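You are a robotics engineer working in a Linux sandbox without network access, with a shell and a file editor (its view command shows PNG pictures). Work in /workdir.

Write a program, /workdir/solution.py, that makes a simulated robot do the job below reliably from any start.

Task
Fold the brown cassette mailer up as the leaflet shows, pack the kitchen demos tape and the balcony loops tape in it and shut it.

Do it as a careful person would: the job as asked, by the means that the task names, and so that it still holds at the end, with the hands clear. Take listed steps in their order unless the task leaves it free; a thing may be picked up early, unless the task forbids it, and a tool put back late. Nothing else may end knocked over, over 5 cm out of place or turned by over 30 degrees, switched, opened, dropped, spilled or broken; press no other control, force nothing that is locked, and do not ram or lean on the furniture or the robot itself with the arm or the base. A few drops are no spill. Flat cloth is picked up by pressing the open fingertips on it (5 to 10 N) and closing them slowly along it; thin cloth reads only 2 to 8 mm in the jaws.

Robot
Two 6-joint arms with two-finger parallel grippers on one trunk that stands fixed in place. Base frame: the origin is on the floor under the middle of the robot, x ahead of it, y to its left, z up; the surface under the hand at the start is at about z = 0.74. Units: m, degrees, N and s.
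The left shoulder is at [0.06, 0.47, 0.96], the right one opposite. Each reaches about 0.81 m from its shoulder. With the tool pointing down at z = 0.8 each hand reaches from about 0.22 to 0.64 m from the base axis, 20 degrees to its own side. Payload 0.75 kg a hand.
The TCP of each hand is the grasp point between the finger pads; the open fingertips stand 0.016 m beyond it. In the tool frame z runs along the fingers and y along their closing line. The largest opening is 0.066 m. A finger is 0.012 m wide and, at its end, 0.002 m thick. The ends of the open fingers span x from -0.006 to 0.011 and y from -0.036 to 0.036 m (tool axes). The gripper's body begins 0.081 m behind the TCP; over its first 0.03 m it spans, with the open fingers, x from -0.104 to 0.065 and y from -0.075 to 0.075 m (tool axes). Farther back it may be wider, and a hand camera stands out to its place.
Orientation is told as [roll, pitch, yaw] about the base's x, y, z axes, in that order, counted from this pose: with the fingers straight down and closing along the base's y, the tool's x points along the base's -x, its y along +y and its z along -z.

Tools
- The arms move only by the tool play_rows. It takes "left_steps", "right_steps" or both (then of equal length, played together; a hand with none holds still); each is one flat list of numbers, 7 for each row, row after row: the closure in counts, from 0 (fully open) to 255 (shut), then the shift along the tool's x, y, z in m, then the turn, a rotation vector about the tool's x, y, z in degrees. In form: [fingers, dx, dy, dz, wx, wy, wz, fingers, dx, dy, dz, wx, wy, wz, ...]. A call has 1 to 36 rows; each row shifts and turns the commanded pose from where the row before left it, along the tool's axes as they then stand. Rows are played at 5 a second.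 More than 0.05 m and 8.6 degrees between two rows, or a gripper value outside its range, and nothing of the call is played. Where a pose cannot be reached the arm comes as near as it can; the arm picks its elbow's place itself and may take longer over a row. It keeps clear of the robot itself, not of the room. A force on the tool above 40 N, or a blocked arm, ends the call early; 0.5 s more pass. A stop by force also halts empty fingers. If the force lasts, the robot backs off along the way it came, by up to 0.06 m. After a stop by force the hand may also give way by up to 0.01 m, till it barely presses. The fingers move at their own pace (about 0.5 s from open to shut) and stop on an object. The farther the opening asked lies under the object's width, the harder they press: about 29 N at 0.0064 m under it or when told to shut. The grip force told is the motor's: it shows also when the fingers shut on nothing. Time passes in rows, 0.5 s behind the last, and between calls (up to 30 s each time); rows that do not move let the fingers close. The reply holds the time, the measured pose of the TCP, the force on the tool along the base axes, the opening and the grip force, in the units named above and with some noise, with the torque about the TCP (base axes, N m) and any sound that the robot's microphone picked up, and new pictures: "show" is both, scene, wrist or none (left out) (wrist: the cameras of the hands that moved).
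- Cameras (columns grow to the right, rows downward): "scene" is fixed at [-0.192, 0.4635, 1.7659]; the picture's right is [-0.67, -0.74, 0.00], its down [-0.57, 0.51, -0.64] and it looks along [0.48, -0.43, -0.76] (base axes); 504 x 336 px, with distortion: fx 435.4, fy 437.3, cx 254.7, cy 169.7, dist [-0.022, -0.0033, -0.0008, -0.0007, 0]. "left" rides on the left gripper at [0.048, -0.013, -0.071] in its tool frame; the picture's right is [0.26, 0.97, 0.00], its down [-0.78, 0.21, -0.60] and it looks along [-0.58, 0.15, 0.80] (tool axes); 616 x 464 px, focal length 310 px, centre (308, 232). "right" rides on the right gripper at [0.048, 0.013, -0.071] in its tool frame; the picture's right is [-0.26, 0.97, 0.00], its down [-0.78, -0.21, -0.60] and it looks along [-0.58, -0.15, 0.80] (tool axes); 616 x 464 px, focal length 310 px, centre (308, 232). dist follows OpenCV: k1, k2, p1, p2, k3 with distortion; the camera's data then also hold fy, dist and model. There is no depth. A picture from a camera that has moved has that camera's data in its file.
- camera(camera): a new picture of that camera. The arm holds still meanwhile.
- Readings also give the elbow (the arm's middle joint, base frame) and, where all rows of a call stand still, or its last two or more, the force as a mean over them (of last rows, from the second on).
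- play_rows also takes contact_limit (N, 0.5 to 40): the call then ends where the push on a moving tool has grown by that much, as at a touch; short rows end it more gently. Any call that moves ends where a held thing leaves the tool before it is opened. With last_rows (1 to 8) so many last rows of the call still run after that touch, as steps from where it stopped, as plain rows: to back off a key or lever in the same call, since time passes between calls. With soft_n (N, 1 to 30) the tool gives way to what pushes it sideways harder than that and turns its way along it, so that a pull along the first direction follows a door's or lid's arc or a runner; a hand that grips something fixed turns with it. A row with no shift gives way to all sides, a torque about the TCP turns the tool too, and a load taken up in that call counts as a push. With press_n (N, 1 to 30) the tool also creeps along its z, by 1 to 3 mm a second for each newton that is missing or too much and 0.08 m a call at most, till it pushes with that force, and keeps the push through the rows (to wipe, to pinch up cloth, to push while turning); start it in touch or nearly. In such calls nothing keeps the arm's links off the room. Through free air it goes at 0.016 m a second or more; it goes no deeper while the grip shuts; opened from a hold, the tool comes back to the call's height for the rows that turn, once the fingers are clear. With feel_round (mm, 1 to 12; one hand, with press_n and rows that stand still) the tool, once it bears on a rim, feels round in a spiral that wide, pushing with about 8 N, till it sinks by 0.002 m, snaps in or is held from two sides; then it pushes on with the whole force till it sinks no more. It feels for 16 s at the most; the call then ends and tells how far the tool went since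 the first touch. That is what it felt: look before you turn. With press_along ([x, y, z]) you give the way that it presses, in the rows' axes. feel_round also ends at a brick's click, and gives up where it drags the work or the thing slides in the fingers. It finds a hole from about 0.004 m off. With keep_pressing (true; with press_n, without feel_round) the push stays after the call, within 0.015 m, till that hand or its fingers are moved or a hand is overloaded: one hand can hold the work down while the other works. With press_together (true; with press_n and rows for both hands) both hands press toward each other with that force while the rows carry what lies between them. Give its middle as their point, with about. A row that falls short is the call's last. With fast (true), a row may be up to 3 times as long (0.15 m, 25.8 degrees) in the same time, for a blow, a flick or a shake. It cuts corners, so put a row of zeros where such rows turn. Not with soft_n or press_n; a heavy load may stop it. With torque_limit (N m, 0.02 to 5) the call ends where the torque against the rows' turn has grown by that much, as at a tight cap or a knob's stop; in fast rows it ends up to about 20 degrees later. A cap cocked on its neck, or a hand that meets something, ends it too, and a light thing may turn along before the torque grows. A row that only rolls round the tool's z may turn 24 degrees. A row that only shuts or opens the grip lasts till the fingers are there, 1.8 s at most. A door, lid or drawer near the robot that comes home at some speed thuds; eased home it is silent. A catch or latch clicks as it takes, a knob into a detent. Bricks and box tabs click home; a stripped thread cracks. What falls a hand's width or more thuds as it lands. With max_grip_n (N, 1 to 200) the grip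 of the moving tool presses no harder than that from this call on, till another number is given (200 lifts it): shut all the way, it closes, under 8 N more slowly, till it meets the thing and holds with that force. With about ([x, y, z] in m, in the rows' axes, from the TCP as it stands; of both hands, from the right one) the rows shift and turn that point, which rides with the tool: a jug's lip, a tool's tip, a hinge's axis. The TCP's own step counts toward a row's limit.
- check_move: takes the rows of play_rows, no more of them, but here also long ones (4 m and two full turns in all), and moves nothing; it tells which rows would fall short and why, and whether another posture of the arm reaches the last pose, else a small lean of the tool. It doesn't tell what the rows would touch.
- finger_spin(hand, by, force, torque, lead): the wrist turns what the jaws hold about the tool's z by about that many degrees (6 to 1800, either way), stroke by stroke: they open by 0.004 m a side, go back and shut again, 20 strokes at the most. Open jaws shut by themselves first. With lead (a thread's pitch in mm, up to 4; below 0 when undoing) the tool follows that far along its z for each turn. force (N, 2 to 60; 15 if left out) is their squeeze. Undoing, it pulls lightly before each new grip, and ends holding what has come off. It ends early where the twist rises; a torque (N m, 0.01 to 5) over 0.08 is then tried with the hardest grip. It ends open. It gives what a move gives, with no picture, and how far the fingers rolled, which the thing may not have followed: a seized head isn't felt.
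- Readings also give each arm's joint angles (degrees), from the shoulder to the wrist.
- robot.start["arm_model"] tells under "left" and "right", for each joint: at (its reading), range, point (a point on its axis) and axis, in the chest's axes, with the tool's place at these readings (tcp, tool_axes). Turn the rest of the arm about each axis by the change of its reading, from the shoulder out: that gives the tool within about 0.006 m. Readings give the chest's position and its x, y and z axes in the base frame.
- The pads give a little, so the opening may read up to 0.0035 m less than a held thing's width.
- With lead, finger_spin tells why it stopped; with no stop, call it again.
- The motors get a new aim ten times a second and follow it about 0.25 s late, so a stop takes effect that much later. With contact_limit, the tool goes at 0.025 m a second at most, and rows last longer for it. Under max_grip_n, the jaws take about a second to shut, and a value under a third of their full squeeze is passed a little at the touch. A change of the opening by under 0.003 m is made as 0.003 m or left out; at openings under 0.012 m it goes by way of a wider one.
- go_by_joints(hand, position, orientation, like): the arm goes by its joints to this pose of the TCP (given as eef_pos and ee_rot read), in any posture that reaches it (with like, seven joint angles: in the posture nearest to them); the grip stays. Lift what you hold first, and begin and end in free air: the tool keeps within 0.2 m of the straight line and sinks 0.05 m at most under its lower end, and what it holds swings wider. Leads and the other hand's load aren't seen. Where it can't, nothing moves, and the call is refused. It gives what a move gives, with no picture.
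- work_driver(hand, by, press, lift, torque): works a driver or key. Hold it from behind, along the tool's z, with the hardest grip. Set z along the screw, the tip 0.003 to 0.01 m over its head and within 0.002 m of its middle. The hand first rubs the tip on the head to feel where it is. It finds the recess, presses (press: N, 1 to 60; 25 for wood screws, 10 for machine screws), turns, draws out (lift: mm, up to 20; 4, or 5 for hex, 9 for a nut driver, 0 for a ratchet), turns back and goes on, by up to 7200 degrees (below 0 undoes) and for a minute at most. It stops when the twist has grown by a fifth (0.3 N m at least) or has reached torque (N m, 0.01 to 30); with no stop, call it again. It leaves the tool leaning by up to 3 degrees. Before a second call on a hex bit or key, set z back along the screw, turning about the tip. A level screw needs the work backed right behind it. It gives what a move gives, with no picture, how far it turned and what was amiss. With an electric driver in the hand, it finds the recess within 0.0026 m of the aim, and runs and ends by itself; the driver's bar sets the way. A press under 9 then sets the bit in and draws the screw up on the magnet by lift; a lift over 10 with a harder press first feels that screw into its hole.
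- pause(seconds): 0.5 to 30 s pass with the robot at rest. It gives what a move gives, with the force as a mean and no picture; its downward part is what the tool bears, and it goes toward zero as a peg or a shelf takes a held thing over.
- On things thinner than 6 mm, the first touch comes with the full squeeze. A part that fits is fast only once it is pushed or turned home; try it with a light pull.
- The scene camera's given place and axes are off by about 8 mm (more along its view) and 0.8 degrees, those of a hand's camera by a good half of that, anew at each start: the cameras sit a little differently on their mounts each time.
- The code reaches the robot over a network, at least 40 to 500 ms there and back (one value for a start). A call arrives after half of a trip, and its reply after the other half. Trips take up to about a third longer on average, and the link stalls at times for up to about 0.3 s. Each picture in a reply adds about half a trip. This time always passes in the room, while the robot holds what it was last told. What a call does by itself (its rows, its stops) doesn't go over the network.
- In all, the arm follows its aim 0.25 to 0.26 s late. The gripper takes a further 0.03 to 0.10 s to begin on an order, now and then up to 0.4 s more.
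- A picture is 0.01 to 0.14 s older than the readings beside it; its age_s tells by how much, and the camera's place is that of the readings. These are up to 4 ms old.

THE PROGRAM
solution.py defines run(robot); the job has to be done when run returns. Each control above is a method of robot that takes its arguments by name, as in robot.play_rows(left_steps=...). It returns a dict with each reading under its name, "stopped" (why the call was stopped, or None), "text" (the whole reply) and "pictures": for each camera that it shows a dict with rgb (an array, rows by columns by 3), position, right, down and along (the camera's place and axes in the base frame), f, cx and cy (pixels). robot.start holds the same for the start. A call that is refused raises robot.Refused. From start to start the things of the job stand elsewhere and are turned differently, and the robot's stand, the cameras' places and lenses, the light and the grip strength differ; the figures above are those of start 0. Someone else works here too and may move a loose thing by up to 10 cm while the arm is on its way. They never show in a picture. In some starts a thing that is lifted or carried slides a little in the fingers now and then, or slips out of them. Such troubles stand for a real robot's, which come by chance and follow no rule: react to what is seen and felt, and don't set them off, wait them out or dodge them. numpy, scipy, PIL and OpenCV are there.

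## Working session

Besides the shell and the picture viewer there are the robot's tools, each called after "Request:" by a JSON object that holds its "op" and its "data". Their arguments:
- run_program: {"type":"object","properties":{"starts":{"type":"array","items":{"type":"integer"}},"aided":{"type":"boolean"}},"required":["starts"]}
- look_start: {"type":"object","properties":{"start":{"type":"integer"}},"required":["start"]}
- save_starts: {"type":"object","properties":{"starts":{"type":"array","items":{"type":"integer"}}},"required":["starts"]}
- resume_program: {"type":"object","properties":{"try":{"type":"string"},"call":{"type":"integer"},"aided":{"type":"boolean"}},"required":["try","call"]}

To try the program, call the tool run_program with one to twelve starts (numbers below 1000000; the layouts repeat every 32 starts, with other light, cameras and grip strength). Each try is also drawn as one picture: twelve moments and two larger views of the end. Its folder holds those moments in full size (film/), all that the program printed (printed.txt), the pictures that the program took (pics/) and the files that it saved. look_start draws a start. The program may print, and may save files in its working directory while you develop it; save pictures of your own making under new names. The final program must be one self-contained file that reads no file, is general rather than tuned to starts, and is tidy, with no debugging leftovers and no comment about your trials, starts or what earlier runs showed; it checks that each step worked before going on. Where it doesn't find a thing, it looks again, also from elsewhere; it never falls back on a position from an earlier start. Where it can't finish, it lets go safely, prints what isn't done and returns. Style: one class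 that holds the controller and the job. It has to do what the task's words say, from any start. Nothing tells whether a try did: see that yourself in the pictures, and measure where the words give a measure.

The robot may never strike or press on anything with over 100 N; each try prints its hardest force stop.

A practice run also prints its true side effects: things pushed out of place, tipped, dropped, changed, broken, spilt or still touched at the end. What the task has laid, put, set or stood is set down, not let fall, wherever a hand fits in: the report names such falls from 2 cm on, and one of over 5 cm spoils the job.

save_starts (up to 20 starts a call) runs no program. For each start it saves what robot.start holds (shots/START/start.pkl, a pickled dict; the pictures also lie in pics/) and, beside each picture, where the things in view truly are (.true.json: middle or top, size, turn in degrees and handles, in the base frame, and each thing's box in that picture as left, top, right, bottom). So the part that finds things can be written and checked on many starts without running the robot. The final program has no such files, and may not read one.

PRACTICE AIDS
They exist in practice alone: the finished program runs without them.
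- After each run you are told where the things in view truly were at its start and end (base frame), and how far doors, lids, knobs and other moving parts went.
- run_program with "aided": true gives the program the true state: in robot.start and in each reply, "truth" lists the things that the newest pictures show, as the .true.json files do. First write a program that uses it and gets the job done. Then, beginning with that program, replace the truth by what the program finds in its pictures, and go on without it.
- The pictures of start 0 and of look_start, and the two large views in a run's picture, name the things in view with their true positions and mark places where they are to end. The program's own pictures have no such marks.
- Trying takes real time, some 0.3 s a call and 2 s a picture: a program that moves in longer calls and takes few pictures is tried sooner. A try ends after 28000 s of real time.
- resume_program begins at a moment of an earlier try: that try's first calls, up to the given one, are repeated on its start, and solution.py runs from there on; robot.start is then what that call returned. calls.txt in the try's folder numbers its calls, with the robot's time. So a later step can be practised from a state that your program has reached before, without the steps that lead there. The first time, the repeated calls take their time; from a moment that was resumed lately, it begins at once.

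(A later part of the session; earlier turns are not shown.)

```bash
cd /workdir; diff <(sed -n '/def under_side/,/def hold_side/p' runs/096_start75/solution.py) <(sed -n '/def under_side/,/def hold_side/p' prog.py); for d in runs/096_start*; do echo $d; grep -E "^[0-9]+ (roll|clos|wipe)|click|Setback" $d/log.txt | grep -v "lo=" | head -11 | cut -c1-170; done
```

```text
115a116,120
>     def weigh_down(self):
>         """Swing the left back ear in under the left fingertips, so that their push keeps the mailer from tipping."""
>         self.press("left", 14)
>         self.move("left", self.goal("left"), shift(3, -24) @ self.goal("left"), step=4, hold=2)
> 
125c130
<         for squeeze, pull in 2 * [(18, 10), (20, 18), (16, 24), (21, 12)]:
---
>         for count, (squeeze, pull) in enumerate(2 * [(18, 10), (20, 18), (16, 24), (21, 12)]):
126a132,133
>                 if count == 1 and h == "right":
>                     self.weigh_down()
150c157
<         self.seated.append(h)
---
>         self.seated.add(h)
174c181
<         self.move("left", up(self.goal("left"), 15), up(back(self.goal("left"), 50), 50))
---
>         self.move("left", up(self.goal("left"), 15), up(back(self.goal("left"), 70), 50))
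177c184
<     def hold_side(self, station):
---
>     def hold_side(self, h, station):
runs/096_start69
284 roll w62.9 g0 tip [ -5.9 -54.6  62. ] F [ -4. -10.   2.] dy 5 z0 ro=88.4 rt=69.9 ri=13.2 fr=85.5
285 roll w48.9 g0 tip [ -2.6 -55.   35.3] F [-4. -9.  3.] dy 11 z0 ro=88.9 rt=75.3 ri=46.6 fr=85.5
286 roll w40.0 g0 tip [ -4.9 -63.   19.9] F [-3. -7.  3.] dy 11 z0 ro=88.8 rt=75.4 ri=73.4 ba=91.4 fr=85.5
287 clos w26.7 g1 tip [ -6.8 -70.5   2. ] F [ 4. 12.  5.] dy 11 z0 ro=89.0 rt=74.7 ri=94.6 ba=91.4 fr=85.5
288 clos w8.1 g32 tip [ -6.4 -80.1   2.6] F [-2. -1. -1.] dy 3 z1 ro=90.0 rt=68.5 ri=111.5 fr=85.5
  304 heard click, click
  360 heard click, click
Setback: the right hand does not hold the kitchen demos tape: it is 0.0 mm open
Setback: the kitchen demos tape is not to be seen
Setback: the kitchen demos tape is not to be seen
Setback: the kitchen demos tape is not to be seen
runs/096_start70
277 roll w60.7 g0 tip [ -5.5 -53.7  62.1] F [-3. -8.  3.] dy 1 z1 ro=89.0 rt=69.9 ri=13.1 fr=86.1
278 roll w49.5 g0 tip [ -2.8 -54.6  35.7] F [ -4. -10.   3.] dy 10 z0 ro=89.6 rt=71.9 ri=48.6 ba=91.5 fr=86.1
279 roll w40.0 g0 tip [ -4.7 -62.   21.8] F [-3. -6.  3.] dy 10 z0 ro=89.4 rt=72.7 ri=72.7 ba=91.4 fr=86.1
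280 clos w26.9 g1 tip [ -6.6 -70.6   2. ] F [ 5. 12.  4.] dy 10 z0 ro=89.1 rt=73.5 ri=95.0 ba=91.4 fr=86.1
281 clos w8.3 g21 tip [ -6.5 -79.8   2.3] F [-2. -3.  0.] dy 3 z1 ro=90.0 rt=69.3 ri=110.7 ba=91.5 fr=86.1
  309 heard click, click
  365 heard click, click
Setback: the right hand does not hold the kitchen demos tape: it is 0.0 mm open
Setback: the kitchen demos tape is not to be seen
Setback: the kitchen demos tape is not to be seen
Setback: the kitchen demos tape is not to be seen
runs/096_start71
Setback: right hand out of reach, approached as far as the arm can
Setback: right hand out of reach, approached as far as the arm can
Setback: right hand out of reach, approached as far as the arm can
Setback: right hand out of reach, approached as far as the arm can
runs/096_start73
Setback: the robot refused a move: it found no way there; nothing moved
Setback: left hand out of reach, approached as far as the arm can
304 roll w62.6 g0 tip [ -6.5 -52.5  63.2] F [-3. -8.  2.] dy 11 z0 ro=88.5 rt=68.6 ri=13.1 fr=85.3
305 roll w49.3 g0 tip [ -4.1 -54.   35.6] F [-4. -9.  3.] dy 11 z0 ro=88.7 rt=77.1 ri=45.3 fr=85.3
306 roll w39.8 g1 tip [ -4.9 -61.8  21.3] F [-4. -6.  3.] dy 11 z0 ro=89.6 rt=87.9 ri=59.6 ba=91.3 fr=85.3
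307 clos w26.5 g7 tip [ -6.6 -70.4   3.3] F [ 4. 10.  5.] dy 3 z0 ro=89.0 rt=93.0 ri=69.1 fr=85.4
308 clos w8.8 g9 tip [ -4.9 -79.9   4. ] F [-3. -6.  1.] dy 3 z1 ro=90.0 rt=69.5 ri=110.6 fr=85.4
  318 heard click, click
  372 heard click, click
runs/096_start74
269 roll w63.2 g0 tip [ -6.7 -55.7  60.5] F [ -4. -10.   3.] dy 8 z0 ro=89.7 rt=70.0 ri=12.7 fr=85.0
270 roll w49.5 g0 tip [ -3.7 -55.6  35.1] F [ -5. -10.   3.] dy 10 z0 ro=89.6 rt=72.2 ri=48.5 fr=85.0
271 roll w39.4 g0 tip [ -5.  -64.5  19.5] F [ -4. -10.   2.] dy 10 z0 ro=89.4 rt=72.5 ri=76.7 ba=91.4 fr=85.0
272 clos w27.3 g0 tip [ -7.  -70.9   2.5] F [ 5. 12.  4.] dy 10 z0 ro=89.1 rt=73.2 ri=94.2 ba=91.4 fr=85.0
273 clos w8.6 g14 tip [ -4.5 -80.5   2.6] F [3. 7. 3.] dy 4 z0 ro=90.0 rt=69.2 ri=110.8 ba=91.5 fr=85.0
  held up 1.5  314 heard click, click
  369 heard click, click
Setback: the right hand does not hold the kitchen demos tape: it is 0.0 mm open
runs/096_start75
271 roll w63.1 g0 tip [ -7.  -55.   60.7] F [-2. -8.  2.] dy 6 z0 ro=90.2 rt=67.8 ri=14.6 fr=84.4
272 roll w49.0 g0 tip [ -4.  -55.4  34.6] F [ -4. -10.   2.] dy 11 z0 ro=89.8 rt=70.5 ri=51.1 fr=84.4
273 roll w41.7 g0 tip [ -5.4 -65.2  18. ] F [ -5. -10.   3.] dy 11 z0 ro=89.6 rt=71.5 ri=78.3 ba=91.4 fr=84.4
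274 clos w27.4 g1 tip [ -8.5 -71.7   2.2] F [4. 9. 1.] dy 11 z0 ro=89.0 rt=72.0 ri=96.5 ba=91.5 fr=84.4
275 clos w8.3 g20 tip [ -5.3 -81.5   2.2] F [2. 6. 0.] dy 4 z1 ro=90.0 rt=69.2 ri=110.9 fr=84.4
  held up 1.3Setback: the right inner wall did not click home
363 roll w52.0 g1 tip [ -4.2 -52.9  39.8] F [ -4. -10.   4.] dy 17 z0 ro=86.9 rt=33.9 ri=85.5 ba=79.6 fr=85.4
365 roll w39.9 g0 tip [ -5.9 -64.   16.5] F [2. 5. 1.] dy 9 z0 ro=87.9 rt=53.4 ri=95.5 ba=80.2 fr=85.4
366 clos w25.8 g0 tip [ -7.1 -69.8   4.2] F [4. 8. 0.] dy 6 z1 ro=89.1 rt=56.8 ri=105.2 ba=80.2 fr=85.4
367 clos w8.3 g21 tip [ -5.1 -79.    5.8] F [-3. -5.  1.] dy 7 z4 ro=90.3 rt=61.6 ri=118.1 ba=80.3 fr=85.4
  held up 2.6Setback: the right inner wall did not click home
runs/096_start76
Setback: left hand out of reach, approached as far as the arm can
Setback: left hand out of reach, approached as far as the arm can
331 roll w62.9 g0 tip [ -5.4 -53.5  61.1] F [-2. -9.  3.] dy 14 z0 ro=87.4 rt=70.8 ri=13.0 ba=91.7
332 roll w49.7 g0 tip [ -3.4 -54.6  34.1] F [-2. -9.  3.] dy 14 z0 ro=87.9 rt=81.1 ri=41.9 fr=84.9
333 roll w41.4 g1 tip [ -5.  -63.8  19.7] F [-4. -9.  2.] dy 14 z0 ro=88.3 rt=89.8 ri=59.2 ba=91.3 fr=84.9
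335 clos w27.1 g0 tip [ -6.  -70.9   1.8] F [ 4. 11.  3.] dy 6 z0 ro=88.5 rt=78.0 ri=84.0 ba=90.6 fr=84.9
336 clos w8.8 g10 tip [ -4.4 -80.7   3.7] F [-1. -6.  1.] dy 5 z1 ro=89.9 rt=72.9 ri=107.3 ba=89.7 fr=84.9
  340 heard click, click
  390 heard click, click
runs/096_start77
298 roll w62.7 g0 tip [ -8.  -55.2  60.3] F [-3. -7.  2.] dy 8 z0 ro=89.2 rt=71.9 ri=12.4 fr=85.4
299 roll w49.1 g0 tip [ -5.  -54.5  33.8] F [ -4. -10.   2.] dy 11 z0 ro=89.1 rt=74.4 ri=48.6 ba=91.4 fr=85.4
300 roll w39.3 g0 tip [ -6.3 -63.5  19.5] F [-2. -7.  3.] dy 11 z0 ro=89.0 rt=74.4 ri=74.5 ba=91.4 fr=85.4
301 clos w27.6 g0 tip [ -8.7 -70.    2.5] F [ 4. 11.  5.] dy 11 z0 ro=88.9 rt=74.8 ri=92.5 ba=91.4 fr=85.4
302 clos w8.5 g15 tip [ -7.2 -80.8   3.5] F [-4. -7.  1.] dy 4 z1 ro=90.0 rt=69.3 ri=110.8 ba=91.5 fr=85.4
  330 heard click, click
  382 heard click, click
runs/096_start78
264 roll w60.2 g0 tip [ -7.7 -52.3  61.7] F [-4. -8.  3.] dy 25 z0 ro=90.4 rt=66.7 ri=9.4 ba=82.2
265 roll w49.3 g0 tip [ -5.2 -53.3  34.3] F [-3. -8.  4.] dy 24 z0 ro=90.1 rt=85.2 ri=45.7 ba=82.9 fr=84.4
266 roll w40.8 g1 tip [ -6.2 -63.2  18.7] F [-4. -7.  2.] dy 22 z0 ro=89.8 rt=88.9 ri=73.2 ba=83.4 fr=84.6
268 clos w25.8 g2 tip [ -6.2 -71.8   2.2] F [ 4. 10.  0.] dy 4 z0 ro=88.9 rt=88.8 ri=75.0 ba=83.5 fr=84.6
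269 clos w8.5 g27 tip [ -3.2 -81.1   6.7] F [-2. -5. -1.] dy 2 z3 ro=89.9 rt=70.4 ri=109.8 ba=82.5 fr=84.5
  279 heard click, click
  333 heard click, click
Setback: the left arm would pass a joint's limit
Setback: the left arm would pass a joint's limit
Setback: the left arm would pass a joint's limit
Setback: the left arm would pass a joint's limit
runs/096_start79
287 roll w60.5 g0 tip [ -6.5 -53.3  61. ] F [ -4. -11.   3.] dy 12 z0 ro=88.3 rt=70.0 ri=13.4 fr=86.6
288 roll w48.3 g0 tip [ -3.9 -55.8  33.5] F [ -4. -11.   2.] dy 12 z0 ro=88.6 rt=78.5 ri=46.0 fr=86.6
289 roll w40.5 g0 tip [ -5.5 -64.9  19.6] F [ -4. -10.   2.] dy 12 z0 ro=88.5 rt=81.4 ri=68.7 ba=91.4 fr=86.6
290 clos w27.3 g1 tip [ -8.1 -71.1   2.2] F [3. 9. 1.] dy 7 z0 ro=88.8 rt=83.5 ri=81.3 ba=91.4 fr=86.6
291 clos w8.4 g22 tip [ -6.3 -79.9   3.4] F [-3. -7.  1.] dy 4 z1 ro=90.0 rt=69.6 ri=110.5 fr=86.6
  295 heard click, click
  354 heard click, click
runs/096_start80
Setback: right hand out of reach, approached as far as the arm can
Setback: right hand out of reach, approached as far as the arm can
Setback: right hand out of reach, approached as far as the arm can
Setback: right hand out of reach, approached as far as the arm can
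runs/096_start82
269 roll w62.9 g0 tip [ -6.3 -53.5  61.7] F [ -2. -10.   2.] dy 10 z0 ro=89.0 rt=70.1 ri=12.4 fr=85.1
270 roll w49.6 g0 tip [ -3.  -55.2  35.3] F [-4. -8.  3.] dy 11 z0 ro=89.0 rt=75.3 ri=46.1 fr=85.1
271 roll w41.1 g0 tip [ -3.5 -64.1  20.7] F [-3. -9.  4.] dy 13 z0 ro=90.0 rt=83.8 ri=66.0 ba=91.4 fr=85.1
272 clos w26.9 g1 tip [ -6.7 -70.3   2.6] F [ 4. 11.  5.] dy 5 z0 ro=88.9 rt=89.4 ri=73.0 fr=85.1
273 clos w8.2 g33 tip [ -5.5 -81.2   4.7] F [ -5. -10.   1.] dy 3 z1 ro=90.0 rt=69.5 ri=110.6 fr=85.1
  283 heard click, click
  336 heard click, click
```

```bash
cd /workdir; for d in runs/096_start{69,73,76,82}; do echo $d; grep -E "^[0-9]+ (roll|clos|wipe)|click" $d/log.txt | grep "lo=" | head -5 | cut -c1-170; done; echo; sed -n '/t7[0-9][0-9]/,/heard/p' runs/096_start69/log.txt | cut -c1-170 | head -40; cat src/a_plan.py; sed -n 1,110p src/a_geo.py
```

```text
runs/096_start69
349 roll w62.7 g0 tip [-13.6  67.2  60.4] F [1. 1. 3.] dy -12 z0 lo=90.4 lt=71.3 li=11.9 fr=88.4
352 roll w48.4 g0 tip [-10.1  60.1  30.7] F [-4.  5.  4.] dy -11 z0 lo=89.9 lt=99.0 li=22.3 ba=88.2 fr=88.4
353 roll w41.0 g0 tip [-11.   64.9  15.1] F [-4.  3.  4.] dy -12 z0 lo=89.9 lt=99.1 li=45.0 ba=88.2 fr=88.4
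355 clos w25.9 g0 tip [-13.7  72.3   1.2] F [ 3. -4.  1.] dy -10 z0 lo=88.7 lt=85.3 li=77.9 ba=88.2 fr=88.4
356 clos w9.0 g7 tip [-12.4  81.4   3.7] F [-2.  2. -2.] dy -9 z2 lo=89.9 lt=71.3 li=108.8 ba=88.2 fr=88.4
runs/096_start73
363 roll w62.6 g0 tip [-13.1  69.1  60. ] F [2. 2. 4.] dy -15 z0 lo=90.4 lt=72.2 li=12.1 ba=89.5 fr=88.4
366 roll w49.1 g0 tip [-10.5  61.3  30.7] F [-3.  3.  5.] dy -15 z0 lo=90.3 lt=99.5 li=26.3 ba=89.5 fr=88.4
367 roll w40.7 g0 tip [-9.7 65.3 15.7] F [-5.  3.  4.] dy -9 z0 lo=90.3 lt=99.4 li=44.2 ba=89.5 fr=88.4
368 clos w28.6 g8 tip [-13.2  71.9   2. ] F [-1. -2. 15.] dy -8 z0 lo=89.0 lt=96.9 li=63.7 ba=89.5 fr=88.4
369 clos w8.8 g13 tip [-10.4  81.7   2.3] F [ 1. -0. -1.] dy -8 z1 lo=89.7 lt=78.3 li=102.0 ba=89.1 fr=88.3
runs/096_start76
380 roll w62.5 g0 tip [-13.8  68.4  61.8] F [2. 0. 3.] dy -19 z0 lo=90.4 lt=68.4 li=12.4 fr=88.3
383 roll w49.7 g0 tip [-12.1  61.2  30.6] F [-5.  4.  4.] dy -17 z0 lo=90.4 lt=99.5 li=24.4 ba=89.7 fr=88.3
384 roll w41.6 g1 tip [-12.4  65.3  16.6] F [-4.  3.  2.] dy -14 z0 lo=90.4 lt=99.1 li=42.8 ba=89.7 fr=88.3
385 clos w27.9 g4 tip [-14.6  71.9   4.1] F [-5.  2. 10.] dy -13 z0 lo=89.0 lt=97.9 li=62.6 ba=89.7 fr=88.3
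386 clos w8.1 g31 tip [-11.8  80.7   4.1] F [ 2. -1. -2.] dy -13 z1 lo=90.0 lt=73.1 li=107.2 ba=89.7 fr=88.3
runs/096_start82
325 roll w62.9 g0 tip [-16.1  67.2  60.2] F [1. 2. 4.] dy -15 z0 lo=90.4 lt=71.2 li=12.1 ba=89.4 fr=88.3
328 roll w49.0 g0 tip [-13.1  59.5  33.3] F [-4.  3.  3.] dy -15 z0 lo=89.9 lt=99.1 li=23.2 ba=89.4 fr=88.3
329 roll w40.5 g1 tip [-13.2  64.6  17.1] F [-3.  2.  4.] dy -12 z0 lo=89.9 lt=99.0 li=46.3 ba=89.4 fr=88.3
331 clos w27.2 g1 tip [-14.6  72.9   2.4] F [-4.  2.  1.] dy -7 z1 lo=88.6 lt=82.0 li=80.6 ba=89.4 fr=88.3
332 clos w8.8 g12 tip [-10.9  80.    5.1] F [-0.  0. -2.] dy -8 z3 lo=90.0 lt=70.4 li=109.7 ba=89.4 fr=88.4

245 t738 box 352,198,-5 e[-1.5  0.1  0.1] q0.95 c1 fr=86/86 ba=61/62 lfe=84/90 rfe=81/86 rbe=82/80
273 t832 box 342,123,-5 e[-0.1  0.4  0.5] q0.86 c1 fr=86/86 ba=63/63 lfe=83/90 lo=0/10 rfe=81/86 ro=51/51 rt=27/28 ri=2/1
  squared fr=86 ba=92 lbe=79 lfe=90
284 roll w62.9 g0 tip [ -5.9 -54.6  62. ] F [ -4. -10.   2.] dy 5 z0 ro=88.4 rt=69.9 ri=13.2 fr=85.5
285 roll w48.9 g0 tip [ -2.6 -55.   35.3] F [-4. -9.  3.] dy 11 z0 ro=88.9 rt=75.3 ri=46.6 fr=85.5
286 roll w40.0 g0 tip [ -4.9 -63.   19.9] F [-3. -7.  3.] dy 11 z0 ro=88.8 rt=75.4 ri=73.4 ba=91.4 fr=85.5
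287 clos w26.7 g1 tip [ -6.8 -70.5   2. ] F [ 4. 12.  5.] dy 11 z0 ro=89.0 rt=74.7 ri=94.6 ba=91.4 fr=85.5
288 clos w8.1 g32 tip [ -6.4 -80.1   2.6] F [-2. -1. -1.] dy 3 z1 ro=90.0 rt=68.5 ri=111.5 fr=85.5
291 move w11.5 g16 tip [ -4.9 -81.2  34.6] F [-0. -2. -6.] dy -1 z18 ro=89.9 rt=68.4 ri=110.0 fr=85.5
292 move w8.5 g16 tip [-10.3 -92.7   2. ] F [-1.  3. 31.] dy -10 z0 ro=90.3 rt=71.5 ri=108.7 fr=85.5
  held up -2.0297 move w9.8 g18 tip [ -4.9 -83.   32.5] F [-0. -4. -2.] dy -2 z15 ro=90.0 rt=68.6 ri=111.3 fr=84.6
298 move w8.4 g19 tip [-10.3 -95.6   5.8] F [ 1. 10. 21.] dy -12 z1 ro=90.0 rt=72.0 ri=108.2 fr=84.6
  held up 1.8303 move w8.5 g20 tip [ -6.  -78.7  37.4] F [ 0. -2. -4.] dy 5 z3 ro=89.9 rt=70.7 ri=109.4 fr=83.0
  304 heard click, click
# ---------------------------------------------------------------- the plan

TRIES = 14
# Places of the mailer (x, y, yaw in the robot's frame) at which the hands reach the work of each stage.
BACK_STATION = (312, 215, 0)
FRONT_STATION = (415, 225, -14)
EAR_STATION = (345, 195, -6)
RIGHT_STATION = (338, 125, -5)
BOX_STATION = (360, 112, -10)
SPARE_STATION = (365, 220, -10)
# For each long wall: the grip's x and heading on its ear, the ear's course, the deepest bend, the angle at rest.
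WALL_FOLDS = {"back": (76, 239, (54, 37, -5, -22, -22), 134, 79), "front": (-76, -43, (56, 35, 0, -20, -32), 153, 88)}
# Postures of a hand as (yaw, fore, out): for the calibration views, and at the start and end of a sweep.
SURVEY = [(15, 0, 0), (0, 20, 25), (-25, -15, 30), (-45, 10, -10), (-70, 20, 15), (-90, -15, 10), (-110, 5, 35),
          (-135, -10, -5), (-160, 15, 20), (-180, -15, 15), (-150, 0, 40), (-100, 15, 30), (-60, 0, 35), (-10, 5, 40)]
EAR_POSTURES = {"left front ear": ((30, -10, 35), (0, 8, 41)), "left back ear": ((-70, 0, 48), (-5, 22, 43)),
                "right front ear": ((-52, 6, 22), (-100, -2, 44)), "right back ear": ((-55, 30, 24), (-16, 25, 33))}
WING_POSTURES = {"left": {0: (60, -28, 50), 140: (56, 17, 62), 172: (56, 33, 62)},
                 "right": {0: (-89, -29, 43), 140: (-57, 7, 60), 168: (-57, 17, 60)}}
# While rolling a side: the finger's x, and the courses of the hand's out, fore and yaw.
SIDE_POSTURES = {"left": (-12, (30, 15, 10), (-10, -3), (50, 0)), "right": (-6, (48, 25, 13), (-3, 7), (52, 0))}


"""Fold the cassette mailer, pack both tapes in it and shut it.

Lengths are in mm and angles in degrees; joint vectors are in radians. Unless it says otherwise, a hand's
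pose is that of the point between its fingertips, in the mailer's frame: origin under the middle of the base,
x toward the lid, y to the left, z up.
"""
import re
from contextlib import suppress
from functools import partial
from types import SimpleNamespace

import cv2
import numpy as np
from numpy.linalg import inv, norm
from scipy.ndimage import gaussian_filter, map_coordinates
from scipy.optimize import least_squares
from scipy.spatial.transform import Rotation

SIGN = {"left": 1, "right": -1}
OTHER = {"left": "right", "right": "left"}
TABLE = 740
OPEN = 66


# ---------------------------------------------------------------- poses

def sin(angle):
    return np.sin(np.radians(angle))


def cos(angle):
    return np.cos(np.radians(angle))


def pose(point, axes=np.eye(3)):
    T = np.eye(4)
    T[:3, :3], T[:3, 3] = axes, point[:3]
    return T


def shift(x=0, y=0, z=0):
    return pose((x, y, z))


def turn(x=0, y=0, z=0, about=(0, 0, 0)):
    """Rotation by a rotation vector about a point."""
    R = cv2.Rodrigues(np.radians([x, y, z], dtype=float))[0]
    return pose(about - R @ about, R)


def from_twist(v):
    return shift(*v[:3]) @ turn(*v[3:])


def twist(T):
    return np.r_[T[:3, 3], Rotation.from_matrix(T[:3, :3]).as_rotvec(degrees=True)]


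def between(A, B, t):
    return A @ from_twist(t * twist(inv(A) @ B))


def steps_between(A, B, length, angle):
    """How many steps of at most this length and angle lead from A to B."""
    v = twist(inv(A) @ B)
    return int(max(norm(v[:3]) / length, norm(v[3:]) / angle)) + 1


def up(T, distance):
    return shift(z=distance) @ T


def back(T, distance):
    return T @ shift(z=-distance)


def place(x, y, yaw):
    """A pose on the table, in the robot's frame."""
    return shift(x, y, TABLE) @ turn(z=yaw)


def yaw_of(T):
    return np.degrees(np.arctan2(T[1, 0], T[0, 0]))


DOWN = np.diag([-1., 1, -1, 1])


def aim(h, point, yaw=0, fore=0, out=0):
    """Hand h at a point, leaning toward the robot by fore and to its own side by out; yaw is mirrored too."""
    s = SIGN[h]
    return pose(point) @ turn(-s * out, -fore) @ turn(z=s * yaw) @ DOWN


def by_finger(T, opening, finger):
    """The hand's pose when the tip of one finger (+1 or -1 along the tool's y) is at T."""
    return T @ shift(y=-finger * (opening / 2 + 1))


# ---------------------------------------------------------------- arms

TIP = shift(3.6, 0, 16)
JOINT_POINTS = np.array([[60, 470, 912], [60, 470, 960], [119.6, 470, 1260], [119.6, 470, 1460],
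                         [119.6, 470, 1560], [119.6, 470, 1664.7], [119.6, 470, 1759.8]])
JOINT_RANGE = np.radians([[-175, 175], [-104, 70], [2, 178], [-175, 175], [-105, 126], [-175, 175]])
LINK_MASSES = (.7, .7, .9)
# How far each joint trails its command, in degrees: for each N m of the arm's weight, through friction, and
# for each N m of an outer load.
SAG = np.array([0, .16, .07, .5, .1, 0])
FRICTION = np.array([.14, .6, .4, .08, .22, .2])
```

```bash
cd /workdir; cat src/b_ctl.py; sed -n 375,400p src/c_job.py
```

```text
class MailerPacker:
    """The controller of both arms, and the job."""

    def __init__(self, robot):
        self.robot = robot
        self.reply = robot.start
        self.box = np.eye(4)
        self.angles = dict.fromkeys(PANELS, 0.)
        self.creased = []
        self.seated = set()
        self.slots = {}
        self.fallen = []
        self.packed = []
        self.views = []
        self.attempt = 0
        self.clicks = 0
        self.arms = {}
        for h in SIGN:
            picture = robot.start["pictures"][h]
            u, _, v = np.linalg.svd(np.c_[picture["right"], picture["down"], picture["along"]])
            self.arms[h] = SimpleNamespace(
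                base=np.eye(4), zero=np.zeros(6), tool=np.eye(4),
                mount=inv(self.reading(h)) @ pose(1000 * np.array(picture["position"]), u @ v),
                goal=self.joints(h), command=self.reading(h), drifted=True, opening=OPEN,
                way=np.zeros(6), bias=np.zeros(6), wrench=np.zeros(6))

    # ------------------------------------------------------------ moving

    def call(self, tool, **arguments):
        try:
            self.reply = getattr(self.robot, tool)(**arguments)
        except self.robot.Refused as refusal:
            self.take_stock()
            raise Setback(f"the robot refused a move: {refusal}") from refusal
        self.clicks += str(self.reply.get("heard")).count("click")

    def reading(self, h):
        axes = Rotation.from_euler("xyz", self.reply[f"{h}_ee_rot"], degrees=True).as_matrix()
        return pose(1000 * np.array(self.reply[f"{h}_eef_pos"]), axes) @ DOWN

    def joints(self, h):
        return inverse(h, self.reading(h), np.radians(np.delete(self.reply[f"{h}_joint angles"], 2)))

    def width(self, h):
        return 1000 * self.reply[f"{h}_width"]

    def tcp(self, h, q):
        """Where the TCP truly is at these joint readings, in the robot's frame."""
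        arm = self.arms[h]
        return arm.base @ forward(h, q + arm.zero) @ arm.tool

    def tip(self, h, q):
        return inv(self.box) @ self.tcp(h, q) @ TIP

    def goal(self, h):
        return self.tip(h, self.arms[h].goal)

    def solve(self, h, T, near=None, flipped=False):
        arm = self.arms[h]
        return inverse(h, inv(arm.base) @ self.box @ T @ inv(arm.tool @ TIP), near, flipped) - arm.zero

    def command(self, h, q):
        """Make q the arm's goal and return the TCP pose that has to be commanded for it."""
        arm = self.arms[h]
        arm.way = np.clip(arm.way + (q - arm.goal) / np.radians(.08), -1, 1)
        arm.goal = q
        arm.command = forward(h, q + lead(h, q, arm.way, arm.wrench) + arm.bias)
        return arm.command

    def play(self, paths, **options):
        """Play equally long lists of (pose, opening), one for each moving hand."""
        solved = {}
        for h, path in paths.items():
            q, solved[h] = self.arms[h].goal, []
            for T, _ in path:
                q = self.solve(h, T, q)
                if not in_range(q):
                    raise Setback(f"the {h} arm would pass a joint's limit")
                solved[h].append(q)
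        rows, source = {h: [] for h in paths}, []
        for i in range(len(path)):
            legs = {h: (self.arms[h].command, self.command(h, solved[h][i])) for h in paths}
            count = max(steps_between(A, B, 45, 8.3) for A, B in legs.values())
            source += [i] * count
            for h, (A, B) in legs.items():
                self.arms[h].opening = opening = paths[h][i][1]
                for k in range(count):
                    step = twist(inv(between(A, B, k / count)) @ between(A, B, (k + 1) / count))
                    rows[h].append([np.clip(255 * (1 - opening / OPEN), 0, 255), *step[:3] / 1000, *step[3:]])
        for first in range(0, len(source), 36):
            self.call("play_rows", **{f"{h}_steps": np.ravel(rows[h][first:first + 36]).tolist() for h in paths},
                      **options)
            stop = self.reply["stopped"] or next((key for key in self.reply if "out of reach" in key), None)
            if stop:
                held = {h: [(self.goal(h), arm.opening)] * len(path) for h, arm in self.arms.items()}
                self.take_stock()
                if "left the tool" not in stop:
                    raise Setback(stop)
                row = min(first + int(re.search(r"in row (\d+)", stop).group(1)), len(source) - 1)
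                return self.play({h: rest[source[row]:] for h, rest in {**held, **paths}.items()}, **options)

    def take_stock(self):
        """After a stop or a refusal, go on from where both arms are."""
        for h, arm in self.arms.items():
            arm.goal, arm.drifted = self.joints(h), True
            arm.command = forward(h, arm.goal + lead(h, arm.goal, np.zeros(6), np.zeros(6)) / 2)

    def track(self, keys, step=25, angle=6, hold=0, **options):
        """Move the hands together in straight legs through their lists of (pose, opening)."""
        paths = {h: [(self.goal(h), self.arms[h].opening)] for h in keys}
        for leg in zip(*keys.values()):
            count = max(steps_between(paths[h][-1][0], T, step, angle) for h, (T, _) in zip(keys, leg))
            for h, (T, opening) in zip(keys, leg):
                start, was = paths[h][-1]
                paths[h] += [(between(start, T, k / count), was + (opening - was) * k / count)
                             for k in range(1, count + 1)]
        self.play({h: path[1:] + path[-1:] * hold for h, path in paths.items()}, **options)

    def move(self, h, *poses, opening=None, **options):
        """Move one hand through poses; with none, it stays where it is."""
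        if opening is not None:
            self.arms[h].opening = opening
        self.track({h: [(T, self.arms[h].opening) for T in poses or [self.goal(h)]]}, **options)

    def change_posture(self, h, q):
        """Let the arm find its own way to these joints; where it finds none, start from a little further out."""
        for _ in range(4):
            command = self.command(h, q)
            turned = Rotation.from_matrix((command @ DOWN)[:3, :3]).as_euler("xyz", degrees=True)
            try:
                self.call("go_by_joints", hand=h, position=(command[:3, 3] / 1000).tolist(),
                          orientation=turned.tolist(), like=np.insert(np.degrees(q), 2, 0).tolist())
            except Setback:
                self.move(h, shift(-10, 30 * SIGN[h], 20) @ self.goal(h), hold=1)
                continue
            if self.reply["stopped"]:
                self.take_stock()
                raise Setback(self.reply["stopped"])
            self.arms[h].drifted = False
            return
        raise Setback(f"the {h} arm finds no way to its next posture")

    def swing(self, h, T, opening=None, flipped=False, angle=7):
        """Move a hand through free air by its joints."""
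        arm = self.arms[h]
        arm.bias = np.zeros(6)
        arm.opening = arm.opening if opening is None else opening
        q = self.solve(h, T, flipped=flipped)
        if flipped or arm.goal[4] < 0 or arm.drifted:
            self.change_posture(h, q)
        count = int(np.degrees(abs(q - arm.goal)).max() / 12) + 1
        while True:
            poses = [self.tip(h, between_joints) for between_joints in np.linspace(arm.goal, q, count + 1)]
            if all(steps_between(A, B, 35, angle) == 1 for A, B in zip(poses, poses[1:])):
                return self.play({h: [(T, arm.opening) for T in poses[1:]]})
            count += 1

    def settle(self, h):
        """Correct the command until the hand stands within a millimetre of its goal."""
        arm = self.arms[h]
        for _ in range(4):
            q = self.joints(h)
            if norm((self.goal(h) - self.tip(h, q))[:3, 3]) < 1:
                return
            error = arm.goal - q
            arm.bias += np.where(np.sign(error) * arm.way > .9, .8, .4) * error
            arm.way = np.where(abs(error) > np.radians(.1), np.sign(error), arm.way)
            self.move(h, hold=1)

    def approach(self, h, *poses, **options):
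        self.move(h, *poses, hold=1, **options)
        self.settle(h)

    def press(self, h, down, finger=0, fore=0):
        """From the next move on, push with these forces (N), through one fingertip or both."""
        arm = self.arms[h]
        force = self.box[:3, :3] @ [-fore, 0, -down]
        lever = self.tcp(h, arm.goal)[:3, :3] @ (TIP[:3, 3] + [0, 34 * finger, 0])
        arm.wrench = np.r_[force, np.cross(lever, force)]

    def held_up(self, h):
        """How far above its goal the hand has come to rest."""
        return (self.tip(h, self.joints(h)) - self.goal(h))[2, 3]

    def check_grip(self, h, what, least, most):
        if not least <= self.width(h) <= most:
            raise Setback(f"the {h} hand does not hold {what}: it is {self.width(h):.1f} mm open")

    def let_go(self):
        """Open both hands where they are and draw them out along their fingers."""
        for h in SIGN:
            self.press(h, 0)
            start, opening = self.goal(h), min(max(self.width(h) + 14, 22), OPEN)
            if start[2, 3] < 220:
                for T in (start, back(start, 45), shift(0, 20 * SIGN[h], 40) @ back(start, 70)):
                    with suppress(Setback):
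                        self.move(h, T, opening=opening, step=15, hold=2, max_grip_n=200)

    # ------------------------------------------------------------ seeing

    def view(self, h, picture=None):
        if picture is None:
            self.move(h, hold=1, show="wrist")
            picture = self.reply["pictures"][h]
        view = SimpleNamespace(hand=h, joints=self.joints(h), opening=self.width(h), focal=picture["f"],
                               centre=np.array([picture["cx"], picture["cy"]]))
        view.camera = self.tcp(h, view.joints) @ self.arms[h].mount
        read_colours(view, picture["rgb"])
        return view

    def go_to_lookout(self, h):
        """Bring a hand to its own side of the mailer, high up, with its camera on it."""
        x, y = self.box[:2, 3]
        point = (np.clip(x - 10, 290, 400), y + 135) if h == "left" else (np.clip(x - 10, 290, 330), min(y - 135, 0))
        self.swing(h, inv(self.box) @ aim(h, (*point, TABLE + 255), -90, 0, 20 if h == "left" else 8), OPEN)

    def search_box(self, views, angles):
        """The mailer's rough place anywhere on the table."""
        bodies = solids(np.eye(4), angles)

        def score(x):
            return overlap(views, "card", [body @ place(*x).T for body in bodies])

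        grid = [(x, y, yaw) for x in range(230, 500, 35) for y in range(-110, 340, 35) for yaw in range(-48, 49, 16)]
        found = [climb(score, x, (16, 16, 8)) for x in sorted(grid, key=score)[-4:]]
        return place(*max(found, key=lambda item: item[1])[0])

    def fit_box(self, views, box, changed):
        """Fit the mailer's place and angles, from a place near by and for any angle of the changed creases."""
        rigid = TRAY if len(self.seated) == 2 else ()
        angles = self.angles | dict.fromkeys(rigid, 90)
        for _ in range(2):
            bodies = solids(np.eye(4), angles)
            x, _ = climb(lambda x: overlap(views, "card", [body @ place(*x).T for body in bodies]),
                         (*box[:2, 3], yaw_of(box)), (8, 8, 4), 3)
            box = place(*x)
            for name in changed:
                angles.update(max(states(name), key=lambda state: overlap(views, "card", solids(box, angles | state))
                                  - .3 * sum(abs(angle - self.angles[part]) for part, angle in state.items())))
        slack = {name: 3 for name in PANELS if angles[name] and name not in rigid} | dict.fromkeys(changed, 12)
        if angles["lid"] == 90:
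            del slack["lid"]  # A shut lid has no edge of its own in the silhouette.
        return fit_outline(views, box, angles, (20, 20, 10), (1.2, 1.2, 1.2, .25, .25, .25), slack, (9, 5, 3))

    def locate(self, views, changed):
        self.views = views
        fits = [self.fit_box(views, self.box, changed)]
        if fits[0].quality < .7:
            rough = self.search_box(views, self.angles)
            fits += [self.fit_box(views, rough, creases) for creases in (changed, (*WALLS_UP, *changed))]
        return max(fits, key=lambda fit: fit.quality)

    def look(self, changed=()):
        """Measure the mailer's place and angles with both hand cameras."""
        for h in sorted(SIGN, key=lambda h: self.goal(h)[2, 3]):
            self.go_to_lookout(h)
        fit = self.locate([self.view(h) for h in SIGN], changed)
        if fit.quality < .6 or norm((fit.box - self.box)[:3, 3]) > 40:
            self.box = fit.box
            for h in SIGN:
                self.go_to_lookout(h)
                self.move(h, shift(-15, 25 * SIGN[h], 15) @ self.goal(h), hold=1)
            fit = self.locate([self.view(h) for h in SIGN], changed)
        if fit.quality < .4:
            raise Setback("the mailer is not to be seen")
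        self.box, self.angles = fit.box, fit.angles

    def survey(self, h):
        """Pictures of the flat blank from many postures of one arm."""
        self.swing(OTHER[h], inv(self.box) @ aim(OTHER[h], (300, -400 * SIGN[h], 1010)))
        views, heights = [], (130, 170, 120, 190, 150)
        for i, (yaw, fore, out) in enumerate(SURVEY):
            T = aim(h, (0, 0, 0), yaw, fore, out)
            gaze, height = T[:3, :3] @ [-.33, .15 * SIGN[h], 1], heights[i % len(heights)]
            target = (self.box @ [25, 35 * SIGN[h], 0, 1])[:3]
            camera = target + gaze / gaze[2] * (height + 85)
            T[:3, 3] = camera - T[:3, :3] @ (self.arms[h].mount - TIP)[:3, 3]
            T[0, 3] = np.clip(T[0, 3], 280, 460)
            try:
                q = self.solve(h, inv(self.box) @ T)
            except Setback:
                continue
            if in_range(q, 8) and q[4] > .35 and q[2] > .55 and len(views) < 10:
                self.swing(h, inv(self.box) @ T, (OPEN, 50, OPEN, 35, OPEN, 20)[len(views) % 6])
                views.append(self.view(h))
        return views

    def calibrate(self):
        """Find each arm's joint errors and its camera's mount, with the flat blank as the target."""
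        self.box = self.search_box([self.view(h, self.robot.start["pictures"][h]) for h in SIGN], self.angles)
        for _ in range(3):
            for h in SIGN:
                self.go_to_lookout(h)
            self.box = self.search_box([self.view(h) for h in SIGN], self.angles)
            views = self.survey("left") + self.survey("right")
            if self.adjust(views):
                return
        raise Setback("the cameras could not be calibrated on the blank")

    def adjust(self, views):
        """Fit both arms and the blank's place to the views; tell whether they agree."""
        for h, arm in self.arms.items():
            arm.mount = fit_mount([view for view in views if view.hand == h], arm.mount)
        bodies, good = solids(np.eye(4), self.angles), []
        for view in views:
            view.camera = self.tcp(view.hand, view.joints) @ self.arms[view.hand].mount
            x, _ = climb(lambda x: overlap([view], "card", [body @ place(*x).T for body in bodies]),
                         (*self.box[:2, 3], yaw_of(self.box)), (16, 16, 6))
            fit = fit_outline([view], place(*x), self.angles, [1e-3] * 3, (30, 30, 30, 6, 6, 6), {}, (16, 8, 4, 3))
            if fit.quality > .6 and fit.hits > 80:
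                view.seen = inv(fit.box) @ fit.cameras[0]
                spread = 2.25 * inv(fit.information[3:, 3:]) + np.diag([.3] * 3 + [.06] * 3) ** 2
                view.weight = np.linalg.cholesky(inv(spread)).T
                good.append(view)
        slack, rough = np.r_[np.tile([3] * 6 + [3] * 3 + [.17] * 3 + [2, 2, 1], 2), 50, 50, 20], self.box

        def apply(x):
            x = x * slack
            for arm, part in zip(self.arms.values(), (x[:15], x[15:30])):
                arm.zero, arm.tool, arm.base = np.radians(part[:6]), from_twist(part[6:12]), shift(*part[12:])
            self.box = rough @ shift(*x[30:32]) @ turn(z=x[32])

        def residuals(x):
            apply(x)
            return np.concatenate([view.weight @ twist(inv(self.box @ view.seen) @ self.tcp(view.hand, view.joints)
                                                       @ self.arms[view.hand].mount) for view in good] + [x])

        if min(sum(view.hand == h for view in good) for h in SIGN) < 5:
            return False
        result = least_squares(residuals, np.zeros(33), loss="soft_l1", f_scale=2)
        agree = np.sqrt(np.mean(result.fun[:-33] ** 2)) < 2.5
        apply(result.x * agree)
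        return agree

            for wall in ("front", "back") if self.attempt or self.angles["left front ear"] < 80 else ("back",):
                self.sweep_ear(h, wall)
            self.scoop_side(h, grip, 15)
            self.roll_over(h, 75, 95, 115, 138, 160, 180)
        else:
            self.reach_side(h)
        self.release_side("right")
        self.close_side(h)
        self.seat_side(h)

    def move_box(self, station):
        """Carry the standing box to a place with the left hand."""
        self.hold_side("left", station)
        self.release_side("left")
        self.stand_by("left")

    # ------------------------------------------------------------ tapes

    def find_tape(self, name):
        """Find a tape from high up, then measure its spine from straight above; also tell whether it stands."""
        h, plane = "right", place(400, -220, 0) @ shift(z=79)

        def spine(T):
            self.swing(h, inv(self.box) @ T, OPEN)
            patch, error = colour_patch([self.view(h)], TAPES[name], plane, (220, 260), TAPE[:2])
            return plane @ patch, error
```

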